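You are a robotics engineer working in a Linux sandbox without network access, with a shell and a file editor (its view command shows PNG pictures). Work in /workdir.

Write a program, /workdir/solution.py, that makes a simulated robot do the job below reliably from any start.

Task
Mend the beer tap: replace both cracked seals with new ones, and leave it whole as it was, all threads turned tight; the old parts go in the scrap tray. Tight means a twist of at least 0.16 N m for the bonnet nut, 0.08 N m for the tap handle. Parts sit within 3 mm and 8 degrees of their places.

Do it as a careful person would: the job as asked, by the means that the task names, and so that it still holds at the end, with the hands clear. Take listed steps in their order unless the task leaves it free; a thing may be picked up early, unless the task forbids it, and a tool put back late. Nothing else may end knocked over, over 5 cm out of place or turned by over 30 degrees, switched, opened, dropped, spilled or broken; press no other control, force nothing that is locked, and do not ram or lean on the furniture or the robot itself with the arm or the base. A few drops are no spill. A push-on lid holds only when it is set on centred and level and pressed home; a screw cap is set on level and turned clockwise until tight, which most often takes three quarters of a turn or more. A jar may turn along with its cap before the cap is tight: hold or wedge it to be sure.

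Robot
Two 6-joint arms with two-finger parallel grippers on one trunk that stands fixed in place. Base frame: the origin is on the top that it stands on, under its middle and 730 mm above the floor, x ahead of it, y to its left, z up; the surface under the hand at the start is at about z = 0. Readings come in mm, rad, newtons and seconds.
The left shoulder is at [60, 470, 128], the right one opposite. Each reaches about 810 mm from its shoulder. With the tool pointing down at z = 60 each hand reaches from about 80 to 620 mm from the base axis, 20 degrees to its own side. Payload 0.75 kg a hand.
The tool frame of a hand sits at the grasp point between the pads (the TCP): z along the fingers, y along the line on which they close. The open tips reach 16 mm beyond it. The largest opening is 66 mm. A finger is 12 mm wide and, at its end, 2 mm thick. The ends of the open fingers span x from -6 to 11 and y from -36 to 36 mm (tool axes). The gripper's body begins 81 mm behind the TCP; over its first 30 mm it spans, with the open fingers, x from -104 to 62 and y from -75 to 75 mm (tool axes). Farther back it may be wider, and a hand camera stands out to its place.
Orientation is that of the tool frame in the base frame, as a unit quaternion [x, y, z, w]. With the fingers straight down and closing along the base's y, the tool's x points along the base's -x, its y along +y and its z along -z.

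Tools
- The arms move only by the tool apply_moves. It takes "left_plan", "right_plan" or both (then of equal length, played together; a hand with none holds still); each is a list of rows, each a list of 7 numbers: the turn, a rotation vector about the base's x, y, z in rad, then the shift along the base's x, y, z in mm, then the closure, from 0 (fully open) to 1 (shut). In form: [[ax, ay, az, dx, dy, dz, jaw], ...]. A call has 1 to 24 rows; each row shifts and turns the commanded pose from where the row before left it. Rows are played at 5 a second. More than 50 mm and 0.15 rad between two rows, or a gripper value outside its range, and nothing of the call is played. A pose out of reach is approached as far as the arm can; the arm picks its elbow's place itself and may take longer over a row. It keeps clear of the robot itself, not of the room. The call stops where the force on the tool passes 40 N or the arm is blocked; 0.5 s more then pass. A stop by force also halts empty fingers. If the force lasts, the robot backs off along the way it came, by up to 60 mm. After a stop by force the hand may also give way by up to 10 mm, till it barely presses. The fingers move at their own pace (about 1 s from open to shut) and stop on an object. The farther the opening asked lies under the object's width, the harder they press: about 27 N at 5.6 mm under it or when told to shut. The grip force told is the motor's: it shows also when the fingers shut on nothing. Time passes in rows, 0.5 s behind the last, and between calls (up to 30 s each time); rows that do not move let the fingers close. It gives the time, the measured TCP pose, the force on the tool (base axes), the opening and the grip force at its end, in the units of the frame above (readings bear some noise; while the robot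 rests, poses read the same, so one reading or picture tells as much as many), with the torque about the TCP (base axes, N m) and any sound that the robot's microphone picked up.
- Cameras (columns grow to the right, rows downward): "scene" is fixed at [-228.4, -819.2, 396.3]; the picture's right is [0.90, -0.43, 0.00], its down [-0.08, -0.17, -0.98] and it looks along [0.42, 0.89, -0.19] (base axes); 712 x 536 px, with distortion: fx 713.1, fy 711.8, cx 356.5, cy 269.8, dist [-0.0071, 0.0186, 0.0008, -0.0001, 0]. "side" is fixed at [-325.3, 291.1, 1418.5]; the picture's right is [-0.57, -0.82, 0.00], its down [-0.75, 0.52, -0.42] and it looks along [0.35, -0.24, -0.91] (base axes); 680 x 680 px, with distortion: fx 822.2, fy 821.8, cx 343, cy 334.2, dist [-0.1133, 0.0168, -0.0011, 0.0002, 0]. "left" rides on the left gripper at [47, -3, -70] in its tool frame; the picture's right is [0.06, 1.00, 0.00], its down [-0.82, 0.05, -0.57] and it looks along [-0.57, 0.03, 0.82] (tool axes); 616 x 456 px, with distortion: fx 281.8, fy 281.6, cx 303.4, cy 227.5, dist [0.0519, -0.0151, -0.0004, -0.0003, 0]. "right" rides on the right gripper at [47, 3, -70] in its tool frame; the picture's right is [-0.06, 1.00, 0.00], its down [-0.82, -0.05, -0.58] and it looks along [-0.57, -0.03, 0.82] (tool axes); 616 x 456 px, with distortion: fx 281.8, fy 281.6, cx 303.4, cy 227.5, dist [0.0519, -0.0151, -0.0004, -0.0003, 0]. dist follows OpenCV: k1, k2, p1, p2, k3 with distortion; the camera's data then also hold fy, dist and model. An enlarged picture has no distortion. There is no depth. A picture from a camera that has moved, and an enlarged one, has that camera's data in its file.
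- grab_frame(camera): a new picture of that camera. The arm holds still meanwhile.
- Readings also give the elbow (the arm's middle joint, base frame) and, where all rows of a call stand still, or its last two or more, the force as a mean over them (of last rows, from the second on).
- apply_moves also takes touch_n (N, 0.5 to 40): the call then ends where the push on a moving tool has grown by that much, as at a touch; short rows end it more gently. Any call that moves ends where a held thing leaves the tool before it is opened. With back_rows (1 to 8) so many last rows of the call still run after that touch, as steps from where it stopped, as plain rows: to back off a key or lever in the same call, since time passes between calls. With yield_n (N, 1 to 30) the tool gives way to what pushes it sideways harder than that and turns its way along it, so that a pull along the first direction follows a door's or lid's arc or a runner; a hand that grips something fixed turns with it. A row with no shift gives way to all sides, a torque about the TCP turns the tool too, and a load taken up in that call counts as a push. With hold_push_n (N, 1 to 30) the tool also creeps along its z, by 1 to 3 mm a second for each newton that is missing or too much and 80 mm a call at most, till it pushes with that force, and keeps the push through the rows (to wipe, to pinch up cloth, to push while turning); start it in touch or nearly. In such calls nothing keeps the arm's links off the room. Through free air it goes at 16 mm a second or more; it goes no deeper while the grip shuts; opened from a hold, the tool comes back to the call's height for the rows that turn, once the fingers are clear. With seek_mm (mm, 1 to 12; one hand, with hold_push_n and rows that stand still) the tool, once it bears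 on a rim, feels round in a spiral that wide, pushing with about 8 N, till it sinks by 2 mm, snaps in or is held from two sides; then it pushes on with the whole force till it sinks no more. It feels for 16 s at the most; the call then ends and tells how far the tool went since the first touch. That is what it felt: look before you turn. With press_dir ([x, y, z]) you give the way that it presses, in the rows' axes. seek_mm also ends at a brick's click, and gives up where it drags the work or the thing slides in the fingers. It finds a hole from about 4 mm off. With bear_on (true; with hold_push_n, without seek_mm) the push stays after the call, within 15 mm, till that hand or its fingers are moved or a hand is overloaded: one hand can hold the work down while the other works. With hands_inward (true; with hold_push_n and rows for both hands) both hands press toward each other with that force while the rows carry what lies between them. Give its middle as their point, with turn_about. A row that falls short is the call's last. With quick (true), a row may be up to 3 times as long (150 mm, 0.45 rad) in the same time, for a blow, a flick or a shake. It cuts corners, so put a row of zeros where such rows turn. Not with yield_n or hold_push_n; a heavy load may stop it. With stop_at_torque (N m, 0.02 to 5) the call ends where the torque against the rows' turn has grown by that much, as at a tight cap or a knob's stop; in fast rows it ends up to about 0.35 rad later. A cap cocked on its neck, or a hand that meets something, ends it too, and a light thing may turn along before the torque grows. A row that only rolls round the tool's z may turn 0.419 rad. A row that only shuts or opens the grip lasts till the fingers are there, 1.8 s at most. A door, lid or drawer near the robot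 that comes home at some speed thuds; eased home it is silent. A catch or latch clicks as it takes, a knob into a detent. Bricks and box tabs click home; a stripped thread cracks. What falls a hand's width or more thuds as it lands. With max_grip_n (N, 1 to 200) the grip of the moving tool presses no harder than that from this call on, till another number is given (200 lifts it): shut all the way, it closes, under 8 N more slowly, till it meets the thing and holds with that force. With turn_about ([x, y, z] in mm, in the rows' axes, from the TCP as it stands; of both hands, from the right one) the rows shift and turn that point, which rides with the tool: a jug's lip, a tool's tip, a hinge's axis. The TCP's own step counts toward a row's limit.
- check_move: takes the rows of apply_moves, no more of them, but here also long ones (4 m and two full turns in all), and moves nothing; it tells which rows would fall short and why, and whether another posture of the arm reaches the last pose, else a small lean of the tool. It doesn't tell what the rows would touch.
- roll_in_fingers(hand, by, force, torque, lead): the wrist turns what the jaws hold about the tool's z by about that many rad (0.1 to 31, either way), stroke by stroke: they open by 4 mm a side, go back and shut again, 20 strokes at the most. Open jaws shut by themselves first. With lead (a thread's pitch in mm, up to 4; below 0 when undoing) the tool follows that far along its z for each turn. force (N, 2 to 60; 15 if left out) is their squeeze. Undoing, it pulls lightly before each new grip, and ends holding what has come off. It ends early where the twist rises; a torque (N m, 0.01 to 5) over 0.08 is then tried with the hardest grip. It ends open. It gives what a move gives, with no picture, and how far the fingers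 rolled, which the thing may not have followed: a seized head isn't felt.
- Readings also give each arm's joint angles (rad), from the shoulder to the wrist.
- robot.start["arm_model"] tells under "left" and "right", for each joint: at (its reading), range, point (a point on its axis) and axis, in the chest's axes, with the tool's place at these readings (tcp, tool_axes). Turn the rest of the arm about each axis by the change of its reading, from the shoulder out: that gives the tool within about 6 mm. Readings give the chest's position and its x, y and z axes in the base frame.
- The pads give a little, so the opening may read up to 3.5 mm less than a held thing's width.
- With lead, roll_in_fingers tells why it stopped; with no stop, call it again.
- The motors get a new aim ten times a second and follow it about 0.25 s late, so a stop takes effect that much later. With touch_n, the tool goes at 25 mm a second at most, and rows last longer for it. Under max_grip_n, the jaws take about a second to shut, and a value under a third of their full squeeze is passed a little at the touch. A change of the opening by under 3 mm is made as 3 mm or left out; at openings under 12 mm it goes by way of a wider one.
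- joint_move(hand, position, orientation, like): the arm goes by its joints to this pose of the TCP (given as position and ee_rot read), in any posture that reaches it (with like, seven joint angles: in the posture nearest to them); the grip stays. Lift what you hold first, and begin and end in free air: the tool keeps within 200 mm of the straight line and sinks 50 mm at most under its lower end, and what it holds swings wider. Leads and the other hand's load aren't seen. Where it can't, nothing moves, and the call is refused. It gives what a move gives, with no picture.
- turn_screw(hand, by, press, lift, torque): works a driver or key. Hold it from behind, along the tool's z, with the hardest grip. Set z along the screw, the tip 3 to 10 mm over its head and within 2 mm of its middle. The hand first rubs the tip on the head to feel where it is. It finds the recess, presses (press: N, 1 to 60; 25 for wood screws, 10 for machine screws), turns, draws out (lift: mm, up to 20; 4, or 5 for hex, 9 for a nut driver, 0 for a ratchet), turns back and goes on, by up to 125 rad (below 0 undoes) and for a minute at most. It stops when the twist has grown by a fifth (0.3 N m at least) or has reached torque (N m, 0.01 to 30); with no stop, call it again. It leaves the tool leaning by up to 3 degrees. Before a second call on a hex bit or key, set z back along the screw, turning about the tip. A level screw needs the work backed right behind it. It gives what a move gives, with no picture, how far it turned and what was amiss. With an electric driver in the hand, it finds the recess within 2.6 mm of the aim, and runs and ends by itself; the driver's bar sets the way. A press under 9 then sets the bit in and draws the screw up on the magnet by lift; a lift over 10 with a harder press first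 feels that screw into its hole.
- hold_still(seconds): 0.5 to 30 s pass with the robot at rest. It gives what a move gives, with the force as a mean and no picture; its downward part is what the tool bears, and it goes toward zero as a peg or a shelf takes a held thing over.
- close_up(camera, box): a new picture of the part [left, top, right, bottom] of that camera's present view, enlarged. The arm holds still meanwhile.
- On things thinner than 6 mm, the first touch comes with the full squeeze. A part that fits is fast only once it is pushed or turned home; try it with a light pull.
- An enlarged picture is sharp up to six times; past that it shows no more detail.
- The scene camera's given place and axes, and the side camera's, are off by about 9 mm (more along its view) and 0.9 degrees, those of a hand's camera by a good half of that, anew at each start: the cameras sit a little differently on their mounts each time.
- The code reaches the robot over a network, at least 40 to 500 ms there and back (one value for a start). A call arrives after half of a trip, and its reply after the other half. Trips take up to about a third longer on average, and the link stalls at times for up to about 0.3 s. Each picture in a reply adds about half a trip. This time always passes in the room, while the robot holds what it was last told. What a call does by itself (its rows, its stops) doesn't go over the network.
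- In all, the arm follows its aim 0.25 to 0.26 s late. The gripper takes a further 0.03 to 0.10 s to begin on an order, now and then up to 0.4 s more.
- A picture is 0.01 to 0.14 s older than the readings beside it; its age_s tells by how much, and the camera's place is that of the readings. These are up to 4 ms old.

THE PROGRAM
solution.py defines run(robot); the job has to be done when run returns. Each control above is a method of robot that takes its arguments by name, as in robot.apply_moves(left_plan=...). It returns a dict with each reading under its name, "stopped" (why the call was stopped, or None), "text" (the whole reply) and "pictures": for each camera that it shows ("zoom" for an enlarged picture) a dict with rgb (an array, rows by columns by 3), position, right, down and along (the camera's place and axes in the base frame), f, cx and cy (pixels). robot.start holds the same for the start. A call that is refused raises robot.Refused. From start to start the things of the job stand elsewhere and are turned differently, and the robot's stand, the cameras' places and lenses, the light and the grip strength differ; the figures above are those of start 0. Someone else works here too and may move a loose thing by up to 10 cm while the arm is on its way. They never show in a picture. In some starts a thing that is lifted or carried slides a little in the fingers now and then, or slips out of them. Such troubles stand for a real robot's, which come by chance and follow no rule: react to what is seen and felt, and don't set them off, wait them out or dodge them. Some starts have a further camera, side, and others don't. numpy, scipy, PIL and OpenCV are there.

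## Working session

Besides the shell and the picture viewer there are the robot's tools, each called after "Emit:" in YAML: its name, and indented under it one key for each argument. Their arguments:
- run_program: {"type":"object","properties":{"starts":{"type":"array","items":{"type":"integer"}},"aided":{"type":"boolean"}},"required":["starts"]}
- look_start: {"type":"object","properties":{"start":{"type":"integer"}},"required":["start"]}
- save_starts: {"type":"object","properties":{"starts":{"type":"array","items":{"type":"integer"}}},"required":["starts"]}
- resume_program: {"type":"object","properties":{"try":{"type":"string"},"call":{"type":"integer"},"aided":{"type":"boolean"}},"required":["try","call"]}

Start 0 reads:
t: 0.0
left_position: [300.6, 470.1, 324.7]
left_ee_rot: [0.002, 1.0, 0.001, -0.006]
left_wrist_force: [0.3, -0.6, -0.6]
left_moment: [-0.01, 0.0, 0.01]
left_finger_gap: 65.9
left_finger_force: 0.1
left_joint angles: [0.002, -0.333, 0.0, 1.588, -0.002, 1.901, -0.003]
left_elbow: [17.9, 469.9, 430.8]
right_position: [286.6, -305.0, 316.4]
right_ee_rot: [0.0, 1.0, -0.004, -0.005]
right_wrist_force: [0.4, 0.8, -0.2]
right_moment: [0.04, -0.01, 0.02]
right_finger_gap: 65.9
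right_finger_force: 0.0
right_joint angles: [0.63, -0.215, 0.0, 1.508, 0.0, 1.862, 0.628]
right_elbow: [55.9, -473.0, 434.2]
chest position: [-0.0, 0.1, 128.1]
chest axes: [[1.0, 0.0, 0.0], [0.0, 1.0, 0.0], [0.0, 0.0, 1.0]]
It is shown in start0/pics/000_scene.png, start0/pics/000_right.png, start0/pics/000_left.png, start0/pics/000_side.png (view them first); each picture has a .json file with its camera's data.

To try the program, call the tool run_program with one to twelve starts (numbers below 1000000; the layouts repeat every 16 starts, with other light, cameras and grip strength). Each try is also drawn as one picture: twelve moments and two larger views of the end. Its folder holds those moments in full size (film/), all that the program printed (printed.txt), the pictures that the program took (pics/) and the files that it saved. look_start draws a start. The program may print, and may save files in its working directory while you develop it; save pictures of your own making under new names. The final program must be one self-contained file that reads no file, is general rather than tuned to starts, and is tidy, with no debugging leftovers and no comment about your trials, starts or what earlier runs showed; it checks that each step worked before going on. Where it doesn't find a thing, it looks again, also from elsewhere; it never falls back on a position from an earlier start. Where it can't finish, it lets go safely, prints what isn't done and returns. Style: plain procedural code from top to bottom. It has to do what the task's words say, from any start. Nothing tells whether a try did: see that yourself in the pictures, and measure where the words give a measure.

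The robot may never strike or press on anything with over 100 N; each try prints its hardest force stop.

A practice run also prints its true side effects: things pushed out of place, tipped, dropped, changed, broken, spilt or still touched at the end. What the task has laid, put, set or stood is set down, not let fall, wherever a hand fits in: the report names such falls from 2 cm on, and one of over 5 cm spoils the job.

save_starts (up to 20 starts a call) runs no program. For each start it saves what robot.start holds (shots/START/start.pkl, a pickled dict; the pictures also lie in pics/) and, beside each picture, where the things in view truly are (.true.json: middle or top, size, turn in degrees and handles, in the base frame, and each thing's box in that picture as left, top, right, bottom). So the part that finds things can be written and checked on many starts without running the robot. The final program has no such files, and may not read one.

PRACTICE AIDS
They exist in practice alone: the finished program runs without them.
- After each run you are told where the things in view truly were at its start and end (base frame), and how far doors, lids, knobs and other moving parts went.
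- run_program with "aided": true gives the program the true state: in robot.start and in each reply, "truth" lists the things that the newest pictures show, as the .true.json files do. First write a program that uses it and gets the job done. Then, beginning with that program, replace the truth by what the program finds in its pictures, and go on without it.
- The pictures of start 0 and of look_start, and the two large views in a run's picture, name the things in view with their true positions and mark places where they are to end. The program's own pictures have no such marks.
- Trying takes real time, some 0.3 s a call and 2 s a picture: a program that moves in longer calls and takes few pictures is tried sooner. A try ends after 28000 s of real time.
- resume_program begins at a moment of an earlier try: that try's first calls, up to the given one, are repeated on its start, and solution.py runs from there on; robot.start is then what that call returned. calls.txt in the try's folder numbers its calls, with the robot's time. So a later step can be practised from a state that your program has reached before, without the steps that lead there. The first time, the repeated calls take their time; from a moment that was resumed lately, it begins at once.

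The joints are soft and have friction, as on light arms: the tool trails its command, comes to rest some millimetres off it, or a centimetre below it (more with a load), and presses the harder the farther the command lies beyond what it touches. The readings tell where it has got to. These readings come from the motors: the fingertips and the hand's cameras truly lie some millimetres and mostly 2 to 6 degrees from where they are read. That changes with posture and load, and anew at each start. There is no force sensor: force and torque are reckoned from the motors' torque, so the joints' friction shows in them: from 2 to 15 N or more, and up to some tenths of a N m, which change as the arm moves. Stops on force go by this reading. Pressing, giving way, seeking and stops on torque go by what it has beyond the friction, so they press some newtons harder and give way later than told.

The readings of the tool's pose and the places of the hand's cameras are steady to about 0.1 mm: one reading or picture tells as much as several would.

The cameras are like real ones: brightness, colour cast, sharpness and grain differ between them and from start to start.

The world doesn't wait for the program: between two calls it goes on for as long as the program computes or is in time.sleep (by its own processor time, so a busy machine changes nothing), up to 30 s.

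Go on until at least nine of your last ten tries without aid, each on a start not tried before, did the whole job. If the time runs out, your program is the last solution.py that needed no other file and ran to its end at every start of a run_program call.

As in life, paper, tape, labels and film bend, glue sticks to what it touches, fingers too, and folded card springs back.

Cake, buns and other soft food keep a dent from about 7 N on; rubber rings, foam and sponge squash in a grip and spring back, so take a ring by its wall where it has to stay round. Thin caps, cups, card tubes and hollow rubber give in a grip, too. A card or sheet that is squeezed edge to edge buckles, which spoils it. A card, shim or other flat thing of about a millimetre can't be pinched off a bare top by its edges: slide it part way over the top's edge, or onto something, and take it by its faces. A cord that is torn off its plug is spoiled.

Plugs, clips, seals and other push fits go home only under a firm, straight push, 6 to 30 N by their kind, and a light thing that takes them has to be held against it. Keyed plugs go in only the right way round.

```bash
cd /workdir; ls -laR . | head -50; cat start0/pics/*.json; nproc; free -g; python3 -V
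```

```text
.:
total 16
drwxr-xr-x  4 agent agent 4096 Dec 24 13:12 .
drwxr-xr-x 22 root  root  4096 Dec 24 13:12 ..
drwxr-xr-x  2 agent agent 4096 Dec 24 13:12 pics
drwxr-xr-x  3 agent agent 4096 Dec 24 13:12 start0

./pics:
total 8
drwxr-xr-x 2 agent agent 4096 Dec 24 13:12 .
drwxr-xr-x 4 agent agent 4096 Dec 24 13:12 ..

./start0:
total 12
drwxr-xr-x 3 agent agent 4096 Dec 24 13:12 .
drwxr-xr-x 4 agent agent 4096 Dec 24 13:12 ..
drwxr-xr-x 2 agent agent 4096 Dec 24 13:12 pics

./start0/pics:
total 1960
drwxr-xr-x 2 agent agent   4096 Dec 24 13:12 .
drwxr-xr-x 3 agent agent   4096 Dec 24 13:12 ..
-rw-r--r-- 1 agent agent    275 Jan  1  1970 000_left.json
-rw-r--r-- 1 agent agent 341433 Jan  1  1970 000_left.png
-rw-r--r-- 1 agent agent    277 Jan  1  1970 000_right.json
-rw-r--r-- 1 agent agent 402355 Jan  1  1970 000_right.png
-rw-r--r-- 1 agent agent    275 Jan  1  1970 000_scene.json
-rw-r--r-- 1 agent agent 476962 Jan  1  1970 000_scene.png
-rw-r--r-- 1 agent agent    276 Jan  1  1970 000_side.json
-rw-r--r-- 1 agent agent 752014 Jan  1  1970 000_side.png
{"position": [254.5, 466.9, 395.5], "right": [-0.0542, 0.9985, 0.0016], "down": [0.8243, 0.0438, 0.5645], "along": [0.5636, 0.0319, -0.8255], "f": 281.8, "cx": 303.4, "cy": 227.5, "fy": 281.6, "dist": [0.0519, -0.0151, -0.0004, -0.0003, 0], "model": "radial", "age_s": 0.035}{"position": [239.6, -301.5, 387.4], "right": [0.0603, 0.9981, -0.0107], "down": [0.8231, -0.0436, 0.5663], "along": [0.5648, -0.043, -0.8242], "f": 281.8, "cx": 303.4, "cy": 227.5, "fy": 281.6, "dist": [0.0519, -0.0151, -0.0004, -0.0003, 0], "model": "radial", "age_s": 0.043}{"position": [-228.4, -819.2, 396.3], "right": [0.9047, -0.426, 0.0], "down": [-0.0798, -0.1695, -0.9823], "along": [0.4185, 0.8887, -0.1874], "f": 713.1, "cx": 356.5, "cy":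 269.8, "fy": 711.8, "dist": [-0.0071, 0.0186, 0.0008, -0.0001, 0], "model": "radial", "age_s": 0.048}{"position": [-325.3, 291.1, 1418.5], "right": [-0.569, -0.8223, 0.0], "down": [-0.7462, 0.5163, -0.4203], "along": [0.3456, -0.2391, -0.9074], "f": 822.2, "cx": 343.0, "cy": 334.2, "fy": 821.8, "dist": [-0.1133, 0.0168, -0.0011, 0.0002, 0], "model": "radial", "age_s": 0.055}2
               total        used        free      shared  buff/cache   available
Mem:               3           0           3           0           0           3
Swap:              0           0           0
Python 3.13.15
```

View /workdir/start0/pics/000_scene.png

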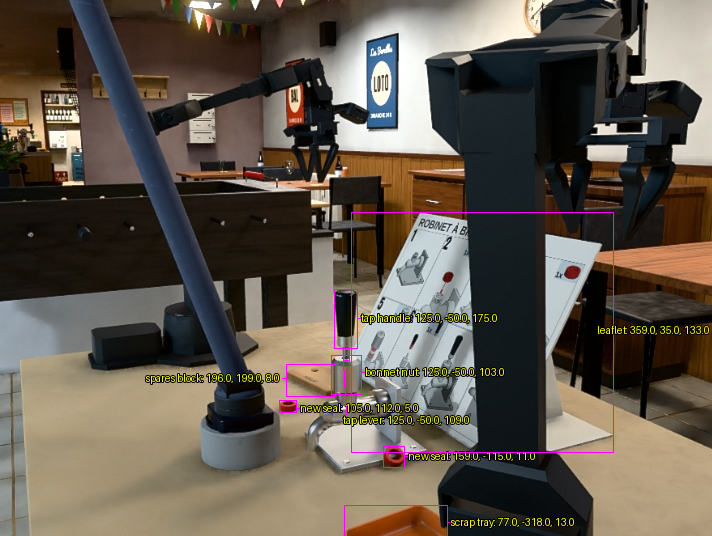

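View /workdir/start0/pics/000_right.png

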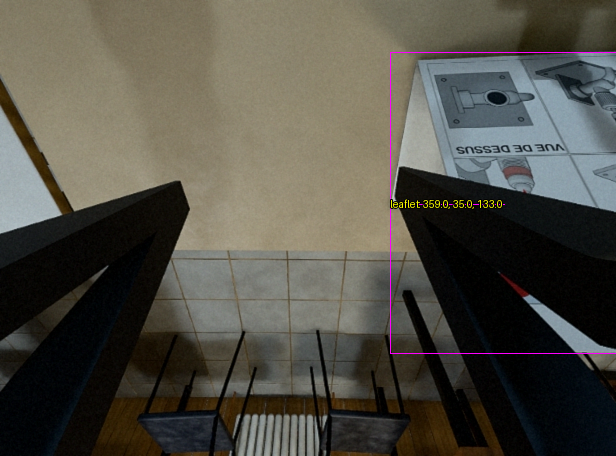

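View /workdir/start0/pics/000_left.png

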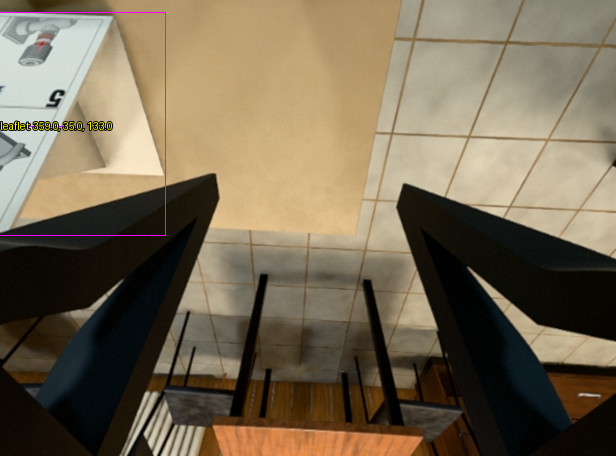

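View /workdir/start0/pics/000_side.png

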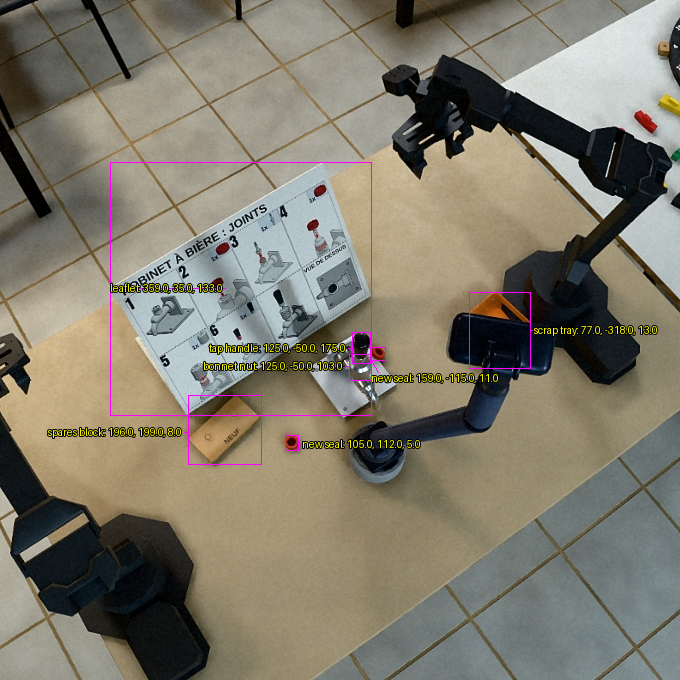

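Emit:
save_starts:
  starts: [0,1,2,3,4,5,6,7,8,9,10,11,12,13,14,15]

```text
shots/0: start.pkl, pics/000_scene.true.json, pics/000_right.true.json, pics/000_left.true.json, pics/000_side.true.json
shots/1: start.pkl, pics/000_scene.true.json, pics/000_right.true.json, pics/000_left.true.json, pics/000_side.true.json
shots/2: start.pkl, pics/000_scene.true.json, pics/000_right.true.json, pics/000_left.true.json, pics/000_side.true.json
shots/3: start.pkl, pics/000_scene.true.json, pics/000_right.true.json, pics/000_left.true.json, pics/000_side.true.json
shots/4: start.pkl, pics/000_scene.true.json, pics/000_right.true.json, pics/000_left.true.json, pics/000_side.true.json
shots/5: start.pkl, pics/000_scene.true.json, pics/000_right.true.json, pics/000_left.true.json, pics/000_side.true.json
shots/6: start.pkl, pics/000_scene.true.json, pics/000_right.true.json, pics/000_left.true.json, pics/000_side.true.json
shots/7: start.pkl, pics/000_scene.true.json, pics/000_right.true.json, pics/000_left.true.json, pics/000_side.true.json
shots/8: start.pkl, pics/000_scene.true.json, pics/000_right.true.json, pics/000_left.true.json, pics/000_side.true.json
shots/9: start.pkl, pics/000_scene.true.json, pics/000_right.true.json, pics/000_left.true.json, pics/000_side.true.json
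shots/10: start.pkl, pics/000_scene.true.json, pics/000_right.true.json, pics/000_left.true.json, pics/000_side.true.json
shots/11: start.pkl, pics/000_scene.true.json, pics/000_right.true.json, pics/000_left.true.json, pics/000_side.true.json
shots/12: start.pkl, pics/000_scene.true.json, pics/000_right.true.json, pics/000_left.true.json, pics/000_side.true.json
shots/13: start.pkl, pics/000_scene.true.json, pics/000_right.true.json, pics/000_left.true.json, pics/000_side.true.json
shots/14: start.pkl, pics/000_scene.true.json, pics/000_right.true.json, pics/000_left.true.json, pics/000_side.true.json
shots/15: start.pkl, pics/000_scene.true.json, pics/000_right.true.json, pics/000_left.true.json, pics/000_side.true.json
```

Emit:
look_start:
  start: 1

```text
t: 0.0
left_position: [278.3, 76.5, 314.3]
left_ee_rot: [0.003, 1.0, 0.007, -0.003]
left_wrist_force: [0.0, 1.3, -0.5]
left_moment: [0.02, 0.06, 0.01]
left_finger_gap: 66.0
left_finger_force: 0.0
left_joint angles: [1.065, 0.483, 0.0, 0.571, 0.0, 2.103, 1.058]
left_elbow: [153.0, 302.1, 366.0]
right_position: [298.1, -189.8, 315.4]
right_ee_rot: [-0.002, 1.0, -0.005, -0.005]
right_wrist_force: [-0.2, -0.1, 0.4]
right_moment: [0.04, -0.01, -0.01]
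right_finger_gap: 66.0
right_finger_force: 0.0
right_joint angles: [0.866, 0.089, 0.0, 1.166, 0.002, 1.902, 0.86]
right_elbow: [115.0, -405.2, 422.1]
chest position: [-0.1, -0.1, 128.0]
chest axes: [[1.0, -0.0004, 0.0], [0.0004, 1.0, 0.0], [0.0, 0.0, 1.0]]
pictures: runs/002_start1/pics/000_scene.png, runs/002_start1/pics/000_right.png, runs/002_start1/pics/000_left.png, runs/002_start1/pics/000_side.png
```

```bash
cd /workdir; cat shots/0/pics/000_side.true.json; echo; cat shots/0/pics/000_scene.true.json; echo; python3 -c "
import pickle
d=pickle.load(open('shots/0/start.pkl','rb'))
for k,v in d.items():
    if k=='pictures':
        for c,p in v.items(): print(c,{a:(b.shape if a=='rgb' else b) for a,b in p.items()})
    else: print(k,v)
"; ls shots/*/pics/*side.png; pip list 2>/dev/null
```

```text
{"time_s": 0.0, "things": [{"name": "new seal", "centre": [105.0, 112.0, 5.0], "size": [25.0, 25.0, 10.0], "yaw": 77.0, "tilt": 0, "foot_top_z": [0.0, 10.0], "box": [285, 435, 298, 450]}, {"name": "tap lever", "centre": [125.0, -50.0, 109.0], "size": [23.0, 23.0, 77.0], "yaw": -90.0, "tilt": 0, "foot_top_z": [71.0, 148.0]}, {"name": "new seal", "centre": [159.0, -115.0, 11.0], "size": [25.0, 25.0, 10.0], "yaw": -80.0, "tilt": 31, "foot_top_z": [-1.0, 22.0], "box": [371, 347, 385, 360]}, {"name": "bonnet nut", "centre": [125.0, -50.0, 103.0], "size": [38.0, 38.0, 40.0], "yaw": -90.0, "tilt": 0, "foot_top_z": [83.0, 123.0], "box": [349, 354, 371, 380]}, {"name": "tap handle", "centre": [125.0, -50.0, 175.0], "size": [29.0, 29.0, 70.0], "yaw": -90.0, "tilt": 0, "foot_top_z": [140.0, 210.0], "box": [352, 332, 370, 363]}, {"name": "scrap tray", "centre": [77.0, -318.0, 13.0], "size": [130.0, 100.0, 25.0], "yaw": -82.0, "tilt": 0, "foot_top_z": [0.0, 25.0], "box": [469, 292, 530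, 368]}, {"name": "leaflet", "centre": [359.0, 35.0, 133.0], "size": [420.0, 193.0, 265.0], "yaw": -88.0, "tilt": 0, "foot_top_z": [0.0, 265.0], "box": [110, 162, 371, 415]}, {"name": "spares block", "centre": [196.0, 199.0, 8.0], "size": [120.0, 65.0, 15.0], "yaw": -78.0, "tilt": 0, "foot_top_z": [0.0, 15.0], "box": [188, 395, 261, 464]}]}
{"time_s": 0.0, "things": [{"name": "new seal", "centre": [105.0, 112.0, 5.0], "size": [25.0, 25.0, 10.0], "yaw": 77.0, "tilt": 0, "foot_top_z": [0.0, 10.0], "box": [279, 400, 296, 412]}, {"name": "tap lever", "centre": [125.0, -50.0, 109.0], "size": [23.0, 23.0, 77.0], "yaw": -90.0, "tilt": 0, "foot_top_z": [71.0, 148.0], "box": [343, 348, 349, 360]}, {"name": "new seal", "centre": [159.0, -115.0, 11.0], "size": [25.0, 25.0, 10.0], "yaw": -80.0, "tilt": 31, "foot_top_z": [-1.0, 22.0], "box": [383, 446, 404, 467]}, {"name": "bonnet nut", "centre": [125.0, -50.0, 103.0], "size": [38.0, 38.0, 40.0], "yaw": -90.0, "tilt": 0, "foot_top_z": [83.0, 123.0], "box": [331, 355, 361, 394]}, {"name": "tap handle", "centre": [125.0, -50.0, 175.0], "size": [29.0, 29.0, 70.0], "yaw": -90.0, "tilt": 0, "foot_top_z": [140.0, 210.0], "box": [334, 289, 357, 348]}, {"name": "scrap tray", "centre": [77.0, -318.0, 13.0], "size": [130.0, 100.0, 25.0], "yaw": -82.0, "tilt": 0, "foot_top_z": [0.0, 25.0], "box": [344, 505, 447, 542]}, {"name": "leaflet", "centre": [359.0, 35.0, 133.0], "size": [420.0, 193.0, 265.0], "yaw": -88.0, "tilt": 0, "foot_top_z": [0.0, 265.0], "box": [351, 212, 613, 452]}, {"name": "spares block", "centre": [196.0, 199.0, 8.0], "size": [120.0, 65.0, 15.0], "yaw": -78.0, "tilt": 0, "foot_top_z": [0.0, 15.0], "box": [286, 364, 335, 396]}]}
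stopped None
text t: 0.0
left_position: [300.6, 470.1, 324.7]
left_ee_rot: [0.002, 1.0, 0.001, -0.006]
left_wrist_force: [0.3, -0.6, -0.6]
left_moment: [-0.01, 0.0, 0.01]
left_finger_gap: 65.9
left_finger_force: 0.1
left_joint angles: [0.002, -0.333, 0.0, 1.588, -0.002, 1.901, -0.003]
left_elbow: [17.9, 469.9, 430.8]
right_position: [286.6, -305.0, 316.4]
right_ee_rot: [0.0, 1.0, -0.004, -0.005]
right_wrist_force: [0.4, 0.8, -0.2]
right_moment: [0.04, -0.01, 0.02]
right_finger_gap: 65.9
right_finger_force: 0.0
right_joint angles: [0.63, -0.215, 0.0, 1.508, 0.0, 1.862, 0.628]
right_elbow: [55.9, -473.0, 434.2]
chest position: [-0.0, 0.1, 128.1]
chest axes: [[1.0, 0.0, 0.0], [0.0, 1.0, 0.0], [0.0, 0.0, 1.0]]
t 0.0
left_position [300.6, 470.1, 324.7]
left_ee_rot [0.002, 1.0, 0.001, -0.006]
left_wrist_force [0.3, -0.6, -0.6]
left_moment [-0.01, 0.0, 0.01]
left_finger_gap 65.9
left_finger_force 0.1
left_joint angles [0.002, -0.333, 0.0, 1.588, -0.002, 1.901, -0.003]
left_elbow [17.9, 469.9, 430.8]
right_position [286.6, -305.0, 316.4]
right_ee_rot [0.0, 1.0, -0.004, -0.005]
right_wrist_force [0.4, 0.8, -0.2]
right_moment [0.04, -0.01, 0.02]
right_finger_gap 65.9
right_finger_force 0.0
right_joint angles [0.63, -0.215, 0.0, 1.508, 0.0, 1.862, 0.628]
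right_elbow [55.9, -473.0, 434.2]
chest position [-0.0, 0.1, 128.1]
chest axes [[1.0, 0.0, 0.0], [0.0, 1.0, 0.0], [0.0, 0.0, 1.0]]
scene {'position': array([-228.4, -819.2,  396.3]), 'right': array([ 0.9047, -0.426 ,  0.    ]), 'down': array([-0.0798, -0.1695, -0.9823]), 'along': array([ 0.4185,  0.8887, -0.1874]), 'f': 713.1, 'cx': 356.5, 'cy': 269.8, 'fy': 711.8, 'dist': array([-0.0071,  0.0186,  0.0008, -0.0001,  0.    ]), 'model': 'radial', 'age_s': 0.048, 'rgb': (536, 712, 3)}
right {'position': array([ 239.6, -301.5,  387.4]), 'right': array([ 0.0603,  0.9981, -0.0107]), 'down': array([ 0.8231, -0.0436,  0.5663]), 'along': array([ 0.5648, -0.043 , -0.8242]), 'f': 281.8, 'cx': 303.4, 'cy': 227.5, 'fy': 281.6, 'dist': array([ 0.0519, -0.0151, -0.0004, -0.0003,  0.    ]), 'model': 'radial', 'age_s': 0.043, 'rgb': (456, 616, 3)}
left {'position': array([254.5, 466.9, 395.5]), 'right': array([-0.0542,  0.9985,  0.0016]), 'down': array([0.8243, 0.0438, 0.5645]), 'along': array([ 0.5636,  0.0319, -0.8255]), 'f': 281.8, 'cx': 303.4, 'cy': 227.5, 'fy': 281.6, 'dist': array([ 0.0519, -0.0151, -0.0004, -0.0003,  0.    ]), 'model': 'radial', 'age_s': 0.035, 'rgb': (456, 616, 3)}
side {'position': array([-325.3,  291.1, 1418.5]), 'right': array([-0.569 , -0.8223,  0.    ]), 'down': array([-0.7462,  0.5163, -0.4203]), 'along': array([ 0.3456, -0.2391, -0.9074]), 'f': 822.2, 'cx': 343.0, 'cy': 334.2, 'fy': 821.8, 'dist': array([-0.1133,  0.0168, -0.0011,  0.0002,  0.    ]), 'model': 'radial', 'age_s': 0.055, 'rgb': (680, 680, 3)}
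arm_model {'left': {'at': [0.00175, -0.33318, 0.0, 1.58755, -0.00227, 1.90031, -0.00384], 'range': [[-3.05433, 3.05433], [-1.81514, 1.22173], [0.0, 0.0], [0.03491, 3.10669], [-3.05433, 3.05433], [-1.8326, 2.19911], [-3.05433, 3.05433]], 'point': [[60.0, 470.0, -48.0], [60.0, 470.0, 0.0], [60.0, 470.0, 0.0], [18.1, 470.1, 303.0], [208.2, 469.7, 365.3], [303.2, 469.6, 396.4], [301.9, 469.8, 291.7]], 'axis': [[0.0, 0.0, -1.0], [0.0017, 1.0, 0.0], [0.0, 0.0, 0.0], [0.0017, 1.0, 0.0], [-0.9503, 0.0016, -0.3113], [0.001, 1.0, 0.0021], [0.0131, -0.0022, 0.9999]], 'slides': [False, False, False, False, False, False, False], 'tcp': [300.7, 470.0, 196.7], 'tool_axes': [[-0.9999, 0.004, 0.0123], [0.0041, 1.0, 0.0021], [-0.0123, 0.0022, -0.9999]]}, 'right': {'at': [0.62954, -0.21398, 0.0, 1.50796, -0.00087, 1.86192, 0.62779], 'range': [[-3.05433, 3.05433], [-1.81514, 1.22173], [0.0, 0.0], [0.03491, 3.10669], [-3.05433, 3.05433], [-1.8326, 2.19911], [-3.05433, 3.05433]], 'point': [[60.0, -470.0, -48.0], [60.0, -470.0, 0.0], [60.0, -470.0, 0.0], [55.5, -473.3, 305.8], [211.0, -360.0, 360.5], [288.8, -303.3, 387.9], [287.6, -304.3, 283.1]], 'axis': [[0.0, 0.0, 1.0], [-0.5888, 0.8083, 0.0], [0.0, 0.0, 0.0], [-0.5888, 0.8083, 0.0], [0.7775, 0.5664, 0.2734], [-0.5886, 0.8084, -0.0008], [-0.0111, -0.0091, -0.9999]], 'slides': [False, False, False, False, False, False, False], 'tcp': [286.6, -305.1, 188.1], 'tool_axes': [[-0.9999, -0.0008, 0.0103], [-0.0008, 1.0, -0.0091], [-0.0103, -0.0091, -0.9999]]}}
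shots/0/pics/000_side.png
shots/1/pics/000_side.png
shots/10/pics/000_side.png
shots/11/pics/000_side.png
shots/12/pics/000_side.png
shots/13/pics/000_side.png
shots/14/pics/000_side.png
shots/15/pics/000_side.png
shots/2/pics/000_side.png
shots/3/pics/000_side.png
shots/4/pics/000_side.png
shots/5/pics/000_side.png
shots/6/pics/000_side.png
shots/7/pics/000_side.png
shots/8/pics/000_side.png
shots/9/pics/000_side.png
```

View /workdir/runs/002_start1/pics/000_scene.png

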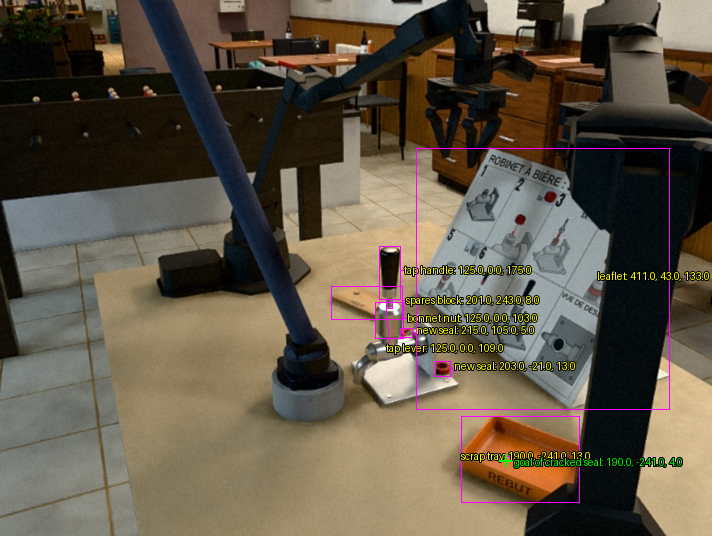

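View /workdir/runs/002_start1/pics/000_side.png

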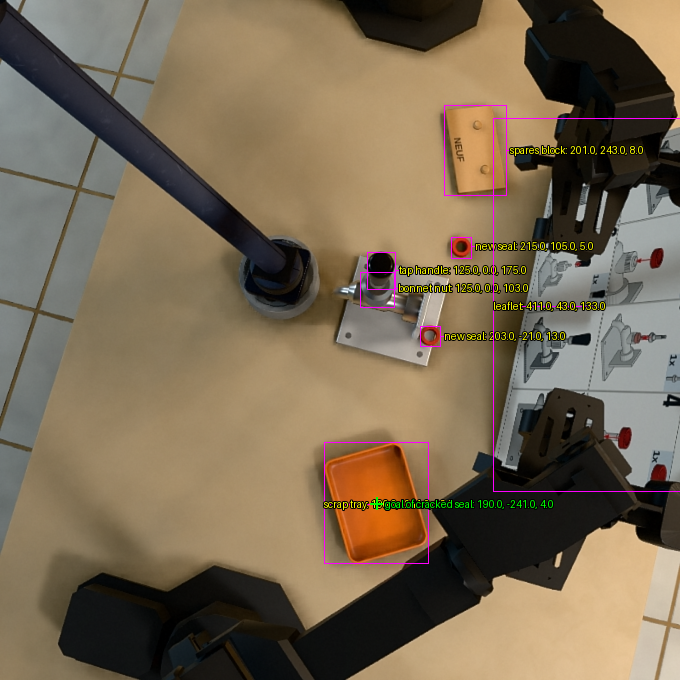

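```bash
cd /workdir; python3 -c "
import json,glob,pickle
for s in range(16):
    th={}
    for f in glob.glob(f'shots/{s}/pics/*.true.json'):
        for t in json.load(open(f))['things']:
            th[(t['name'],tuple(t['centre']))]=t
    d=pickle.load(open(f'shots/{s}/start.pkl','rb'))
    print('==',s,'L',d['left_position'],'R',d['right_position'],'scene',d['pictures']['scene']['position'],'side',d['pictures']['side']['position'], d['chest position'])
    for k in sorted(th):
        t=th[k]; print('   ',t['name'],t['centre'],t['size'],t['yaw'],t['tilt'],t['foot_top_z'], {a:b for a,b in t.items() if a not in ('name','centre','size','yaw','tilt','foot_top_z','box')})
"
```

```text
== 0 L [300.6, 470.1, 324.7] R [286.6, -305.0, 316.4] scene [-228.4 -819.2  396.3] side [-325.3  291.1 1418.5] [-0.0, 0.1, 128.1]
    bonnet nut [125.0, -50.0, 103.0] [38.0, 38.0, 40.0] -90.0 0 [83.0, 123.0] {}
    leaflet [359.0, 35.0, 133.0] [420.0, 193.0, 265.0] -88.0 0 [0.0, 265.0] {}
    new seal [105.0, 112.0, 5.0] [25.0, 25.0, 10.0] 77.0 0 [0.0, 10.0] {}
    new seal [159.0, -115.0, 11.0] [25.0, 25.0, 10.0] -80.0 31 [-1.0, 22.0] {}
    scrap tray [77.0, -318.0, 13.0] [130.0, 100.0, 25.0] -82.0 0 [0.0, 25.0] {}
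    spares block [196.0, 199.0, 8.0] [120.0, 65.0, 15.0] -78.0 0 [0.0, 15.0] {}
    tap handle [125.0, -50.0, 175.0] [29.0, 29.0, 70.0] -90.0 0 [140.0, 210.0] {}
    tap lever [125.0, -50.0, 109.0] [23.0, 23.0, 77.0] -90.0 0 [71.0, 148.0] {}Traceback (most recent call last):
  File "<string>", line 7, in <module>
    th[(t['name'],tuple(t['centre']))]=t
                        ~^^^^^^^^^^
KeyError: 'centre'
```

```bash
cd /workdir; mkdir -p tmp; python3 -c "
from PIL import Image
for cam in ['side','scene']:
  for g in range(2):
    ims=[Image.open(f'shots/{s}/pics/000_{cam}.png').convert('RGB') for s in range(g*8,g*8+8)]
    W=Image.new('RGB',(4*500,2*500))
    for i,im in enumerate(ims):
        im=im.copy(); im.thumbnail((500,500)); W.paste(im,((i%4)*500,(i//4)*500))
    W.save(f'tmp/{cam}{g}.png')
"; python3 -c "import cv2,scipy,numpy;print(cv2.__version__,scipy.__version__,numpy.__version__)"; python3 -c "import matplotlib"; python3 -c "import torch"; python3 -c "import numba"; which gcc g++
```

```text
4.12.0 1.16.1 2.3.5Traceback (most recent call last):
  File "<string>", line 1, in <module>
    import matplotlib
ModuleNotFoundError: No module named 'matplotlib'
Traceback (most recent call last):
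  File "<string>", line 1, in <module>
    import torch
ModuleNotFoundError: No module named 'torch'
Traceback (most recent call last):
  File "<string>", line 1, in <module>
    import numba
ModuleNotFoundError: No module named 'numba'
which: no gcc in (/usr/local/sbin:/usr/local/bin:/usr/sbin:/usr/bin:/sbin:/bin)
which: no g++ in (/usr/local/sbin:/usr/local/bin:/usr/sbin:/usr/bin:/sbin:/bin)
```

```bash
cd /workdir; python3 -c "
import json,glob,pickle
for s in range(16):
    th={}
    for f in glob.glob(f'shots/{s}/pics/*.true.json'):
        for t in json.load(open(f))['things']:
            if 'centre' not in t: 
                th[(t['name'],())]=t; continue
            th[(t['name'],tuple(t['centre']))]=t
    d=pickle.load(open(f'shots/{s}/start.pkl','rb'))
    print('==',s,'L',d['left_position'],'R',d['right_position'],'scene',d['pictures']['scene']['position'],'side',d['pictures']['side']['position'])
    for k in sorted(th):
        t=th[k]
        if 'centre' not in t:
            if s==1: print('   ',t)
            continue
        if t['name'] in ('tap lever','tap handle') : continue
        print('   ',t['name'],*[[int(x) for x in t[k]] for k in ('centre','size')],t['yaw'],t['tilt'],t['foot_top_z'])
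"
```

```text
== 0 L [300.6, 470.1, 324.7] R [286.6, -305.0, 316.4] scene [-228.4 -819.2  396.3] side [-325.3  291.1 1418.5]
    bonnet nut [125, -50, 103] [38, 38, 40] -90.0 0 [83.0, 123.0]
    leaflet [359, 35, 133] [420, 193, 265] -88.0 0 [0.0, 265.0]
    new seal [105, 112, 5] [25, 25, 10] 77.0 0 [0.0, 10.0]
    new seal [159, -115, 11] [25, 25, 10] -80.0 31 [-1.0, 22.0]
    scrap tray [77, -318, 13] [130, 100, 25] -82.0 0 [0.0, 25.0]
    spares block [196, 199, 8] [120, 65, 15] -78.0 0 [0.0, 15.0]
== 1 L [278.3, 76.5, 314.3] R [298.1, -189.8, 315.4] scene [-237.7 -748.2  540.6] side [ 143.9 -227.6 1034.1]
    bonnet nut [125, 0, 103] [38, 38, 40] -90.0 0 [83.0, 123.0]
    leaflet [411, 43, 133] [420, 193, 265] -89.0 0 [0.0, 265.0]
    new seal [203, -21, 13] [25, 25, 10] -179.0 0 [8.0, 18.0]
    new seal [215, 105, 5] [25, 25, 10] 67.0 0 [0.0, 10.0]
    scrap tray [190, -241, 13] [130, 100, 25] -59.0 0 [0.0, 25.0]
    spares block [201, 243, 8] [120, 65, 15] -68.0 0 [0.0, 15.0]
    {'name': 'tap scrap', 'top': [190.0, -241.0, 4.0], 'size': [124.0, 94.0], 'yaw': -59.0}
== 2 L [300.6, 470.0, 324.9] R [344.1, -332.6, 316.1] scene [-791.  -769.3  446.8] side [ 181.4  130.1 1139.4]
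    bonnet nut [175, -50, 103] [38, 38, 40] -90.0 0 [83.0, 123.0]
    leaflet [439, -93, 133] [420, 193, 265] -94.0 0 [0.0, 265.0]
    new seal [190, -140, 5] [25, 25, 10] 76.0 0 [0.0, 10.0]
    new seal [192, 269, 5] [25, 25, 10] -61.0 0 [0.0, 10.0]
    scrap tray [149, -290, 13] [130, 100, 25] -84.0 0 [0.0, 25.0]
== 3 L [278.3, 77.5, 314.4] R [308.8, -171.7, 315.3] scene [-575.9  876.   680.3] side [-158.2   56.8 1068.2]
    bonnet nut [175, 0, 103] [38, 38, 40] -90.0 0 [83.0, 123.0]
    leaflet [469, 99, 133] [420, 193, 265] -90.0 0 [0.0, 265.0]
    new seal [81, 6, 5] [25, 25, 10] -64.0 0 [0.0, 10.0]
    new seal [317, 185, 5] [25, 25, 10] 43.0 0 [0.0, 10.0]
    scrap tray [175, -274, 13] [130, 100, 25] -107.0 0 [0.0, 25.0]
    spares block [215, 199, 8] [120, 65, 15] -106.0 0 [0.0, 15.0]
== 4 L [274.2, 89.9, 314.8] R [301.6, -184.4, 315.2] scene [-343.6  575.8  547.1] side [-103.8   62.5 1031.3]
    bonnet nut [175, -50, 103] [38, 38, 40] -90.0 0 [83.0, 123.0]
    leaflet [409, -106, 133] [420, 193, 265] -88.0 0 [0.0, 265.0]
    new seal [255, 141, 5] [25, 25, 10] -134.0 0 [0.0, 10.0]
    new seal [279, 222, 5] [25, 25, 10] -170.0 0 [0.0, 10.0]
    scrap tray [128, -266, 13] [130, 100, 25] -89.0 0 [0.0, 25.0]
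    spares block [174, 163, 8] [120, 65, 15] -92.0 0 [0.0, 15.0]
== 5 L [261.6, 123.1, 314.9] R [278.6, -76.1, 314.6] scene [-257.8 -657.5  471.7] side [-95.7 146.  990. ]
    bonnet nut [225, 0, 103] [38, 38, 40] -90.0 0 [83.0, 123.0]
    leaflet [479, 95, 133] [420, 193, 265] -97.0 0 [0.0, 265.0]
    new seal [271, 113, 5] [25, 25, 10] -19.0 0 [0.0, 10.0]
    new seal [297, 213, 5] [25, 25, 10] 154.0 0 [0.0, 10.0]
    scrap tray [134, -193, 13] [130, 100, 25] -110.0 0 [0.0, 25.0]
    spares block [157, 235, 8] [120, 65, 15] -96.0 0 [0.0, 15.0]
== 6 L [275.5, 85.6, 314.6] R [254.6, -136.2, 315.4] scene [ 153.4 -856.5  437.6] side [ -34.5 -166.  1040.1]
    bonnet nut [275, -50, 103] [38, 38, 40] -90.0 0 [83.0, 123.0]
    leaflet [535, -81, 133] [420, 193, 265] -76.0 0 [0.0, 265.0]
    new seal [174, 6, 5] [25, 25, 10] -10.0 0 [0.0, 10.0]
    new seal [304, 284, 5] [25, 25, 10] -72.0 0 [0.0, 10.0]
    scrap tray [292, -284, 13] [130, 100, 25] -63.0 0 [0.0, 25.0]
    spares block [190, 137, 8] [120, 65, 15] -55.0 0 [0.0, 15.0]
== 7 L [303.9, 181.2, 315.5] R [279.9, -70.8, 314.2] scene [-312.2 -668.   527.2] side [-163.2 -104.9 1031.9]
    bonnet nut [125, 0, 103] [38, 38, 40] -90.0 0 [83.0, 123.0]
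    leaflet [358, -17, 133] [420, 193, 265] -84.0 0 [0.0, 265.0]
    new seal [97, 110, 5] [25, 25, 10] -1.0 0 [0.0, 10.0]
    new seal [259, 279, 5] [25, 25, 10] -28.0 0 [0.0, 10.0]
    scrap tray [151, -184, 13] [130, 100, 25] -102.0 0 [0.0, 25.0]
    spares block [99, 244, 8] [120, 65, 15] -83.0 0 [0.0, 15.0]
== 8 L [309.8, 170.8, 315.3] R [300.6, -470.2, 325.1] scene [-416.5  605.4  507.7] side [ 354.5 -127.6 1090.6]
    bonnet nut [125, 0, 103] [38, 38, 40] -90.0 0 [83.0, 123.0]
    leaflet [351, 96, 133] [420, 193, 265] -97.0 0 [0.0, 265.0]
    new seal [110, 286, 11] [25, 25, 10] -175.0 36 [-2.0, 24.0]
    new seal [192, 105, 5] [25, 25, 10] 74.0 0 [0.0, 10.0]
    scrap tray [284, -213, 13] [130, 100, 25] -95.0 0 [0.0, 25.0]
    spares block [89, 218, 8] [120, 65, 15] -84.0 0 [0.0, 15.0]
== 9 L [282.7, 62.3, 313.6] R [288.0, -205.1, 315.8] scene [-350.1  518.7  555.9] side [ -82.4   64.2 1011.7]
    bonnet nut [175, -50, 103] [38, 38, 40] -90.0 0 [83.0, 123.0]
    leaflet [426, -15, 133] [420, 193, 265] -84.0 0 [0.0, 265.0]
    new seal [258, -23, 13] [25, 25, 10] 24.0 0 [8.0, 18.0]
    new seal [261, 200, 5] [25, 25, 10] -57.0 0 [0.0, 10.0]
    scrap tray [217, -260, 13] [130, 100, 25] -80.0 0 [0.0, 25.0]
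    spares block [120, 61, 8] [120, 65, 15] -115.0 0 [0.0, 15.0]
== 10 L [307.8, 174.1, 315.0] R [272.7, -94.5, 314.6] scene [ 66.3 813.5 520.4] side [-131.4   56.7 1034.5]
    bonnet nut [275, 50, 103] [38, 38, 40] -90.0 0 [83.0, 123.0]
    leaflet [542, 112, 133] [420, 193, 265] -93.0 0 [0.0, 265.0]
    new seal [145, 49, 5] [25, 25, 10] -161.0 0 [0.0, 10.0]
    new seal [354, 111, 11] [25, 25, 10] 109.0 36 [-3.0, 26.0]
    scrap tray [275, -165, 13] [130, 100, 25] -58.0 0 [0.0, 25.0]
    spares block [238, 242, 8] [120, 65, 15] -58.0 0 [0.0, 15.0]
== 11 L [295.4, 194.6, 315.6] R [280.8, -67.9, 314.5] scene [-443.3  863.6  649. ] side [ -74.  -113.2 1006.1]
    bonnet nut [175, 50, 103] [38, 38, 40] -90.0 0 [83.0, 123.0]
    leaflet [418, 44, 133] [420, 193, 265] -90.0 0 [0.0, 265.0]
    new seal [213, 148, 5] [25, 25, 10] 74.0 0 [0.0, 10.0]
    new seal [285, 82, 5] [25, 25, 10] -149.0 0 [0.0, 10.0]
    scrap tray [136, -222, 13] [130, 100, 25] -96.0 0 [0.0, 25.0]
    spares block [108, 143, 8] [120, 65, 15] -126.0 0 [0.0, 15.0]
== 12 L [326.5, 390.0, 315.8] R [300.7, -470.3, 325.1] scene [-1044.2 -1062.8   913.7] side [ 129.4 -386.8 1094.6]
    bonnet nut [175, 50, 103] [38, 38, 40] -90.0 0 [83.0, 123.0]
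    leaflet [421, 92, 133] [420, 193, 265] -97.0 0 [0.0, 265.0]
    narrow segment [213, -743, 13] [30, 79, 26] -98.0 0 [0.0, 26.0]
    new seal [111, 164, 5] [25, 25, 10] 109.0 0 [0.0, 10.0]
    new seal [159, 337, 5] [25, 25, 10] -180.0 0 [0.0, 10.0]
    scrap tray [187, -197, 13] [130, 100, 25] -84.0 0 [0.0, 25.0]
    spares block [237, 268, 8] [120, 65, 15] -106.0 0 [0.0, 15.0]
== 13 L [280.4, 215.8, 315.4] R [300.4, -469.4, 324.9] scene [-682.5  655.5  436. ] side [  84.6 -451.3 1010.2]
    bonnet nut [275, 50, 103] [38, 38, 40] -90.0 0 [83.0, 123.0]
    leaflet [543, 39, 133] [420, 193, 265] -80.0 0 [0.0, 265.0]
    narrow segment [208, -747, 13] [30, 79, 26] -79.0 0 [0.0, 26.0]
    narrow segment [313, -743, 13] [30, 79, 26] -98.0 0 [0.0, 26.0]
    new seal [186, 164, 5] [25, 25, 10] -20.0 0 [0.0, 10.0]
    new seal [345, 120, 9] [25, 25, 10] -162.0 23 [-2.0, 20.0]
    scrap tray [302, -168, 13] [130, 100, 25] -119.0 0 [0.0, 25.0]
    spares block [333, 279, 8] [120, 65, 15] -77.0 0 [0.0, 15.0]
== 14 L [300.7, 470.6, 325.1] R [289.8, -202.7, 315.7] scene [-499.7 -588.9  434.3] side [-178.6  191.1 1083.4]
    bonnet nut [175, -50, 103] [38, 38, 40] -90.0 0 [83.0, 123.0]
    leaflet [399, -127, 133] [420, 193, 265] -88.0 0 [0.0, 265.0]
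    new seal [227, 92, 5] [25, 25, 10] -49.0 0 [0.0, 10.0]
    new seal [255, 259, 5] [25, 25, 10] -88.0 0 [0.0, 10.0]
    scrap tray [193, -288, 13] [130, 100, 25] -109.0 0 [0.0, 25.0]
== 15 L [293.7, 196.5, 315.8] R [300.9, -469.5, 325.3] scene [-355.9  617.   443.2] side [ -61.8 -216.6 1100.7]
    bonnet nut [175, 50, 103] [38, 38, 40] -90.0 0 [83.0, 123.0]
    leaflet [452, 132, 133] [420, 193, 265] -82.0 0 [0.0, 265.0]
    narrow segment [213, -743, 13] [30, 79, 26] -98.0 0 [0.0, 26.0]
    new seal [136, 98, 11] [25, 25, 10] -112.0 39 [-3.0, 26.0]
    new seal [218, 147, 5] [25, 25, 10] 113.0 0 [0.0, 10.0]
    spares block [247, 243, 8] [120, 65, 15] -81.0 0 [0.0, 15.0]
```

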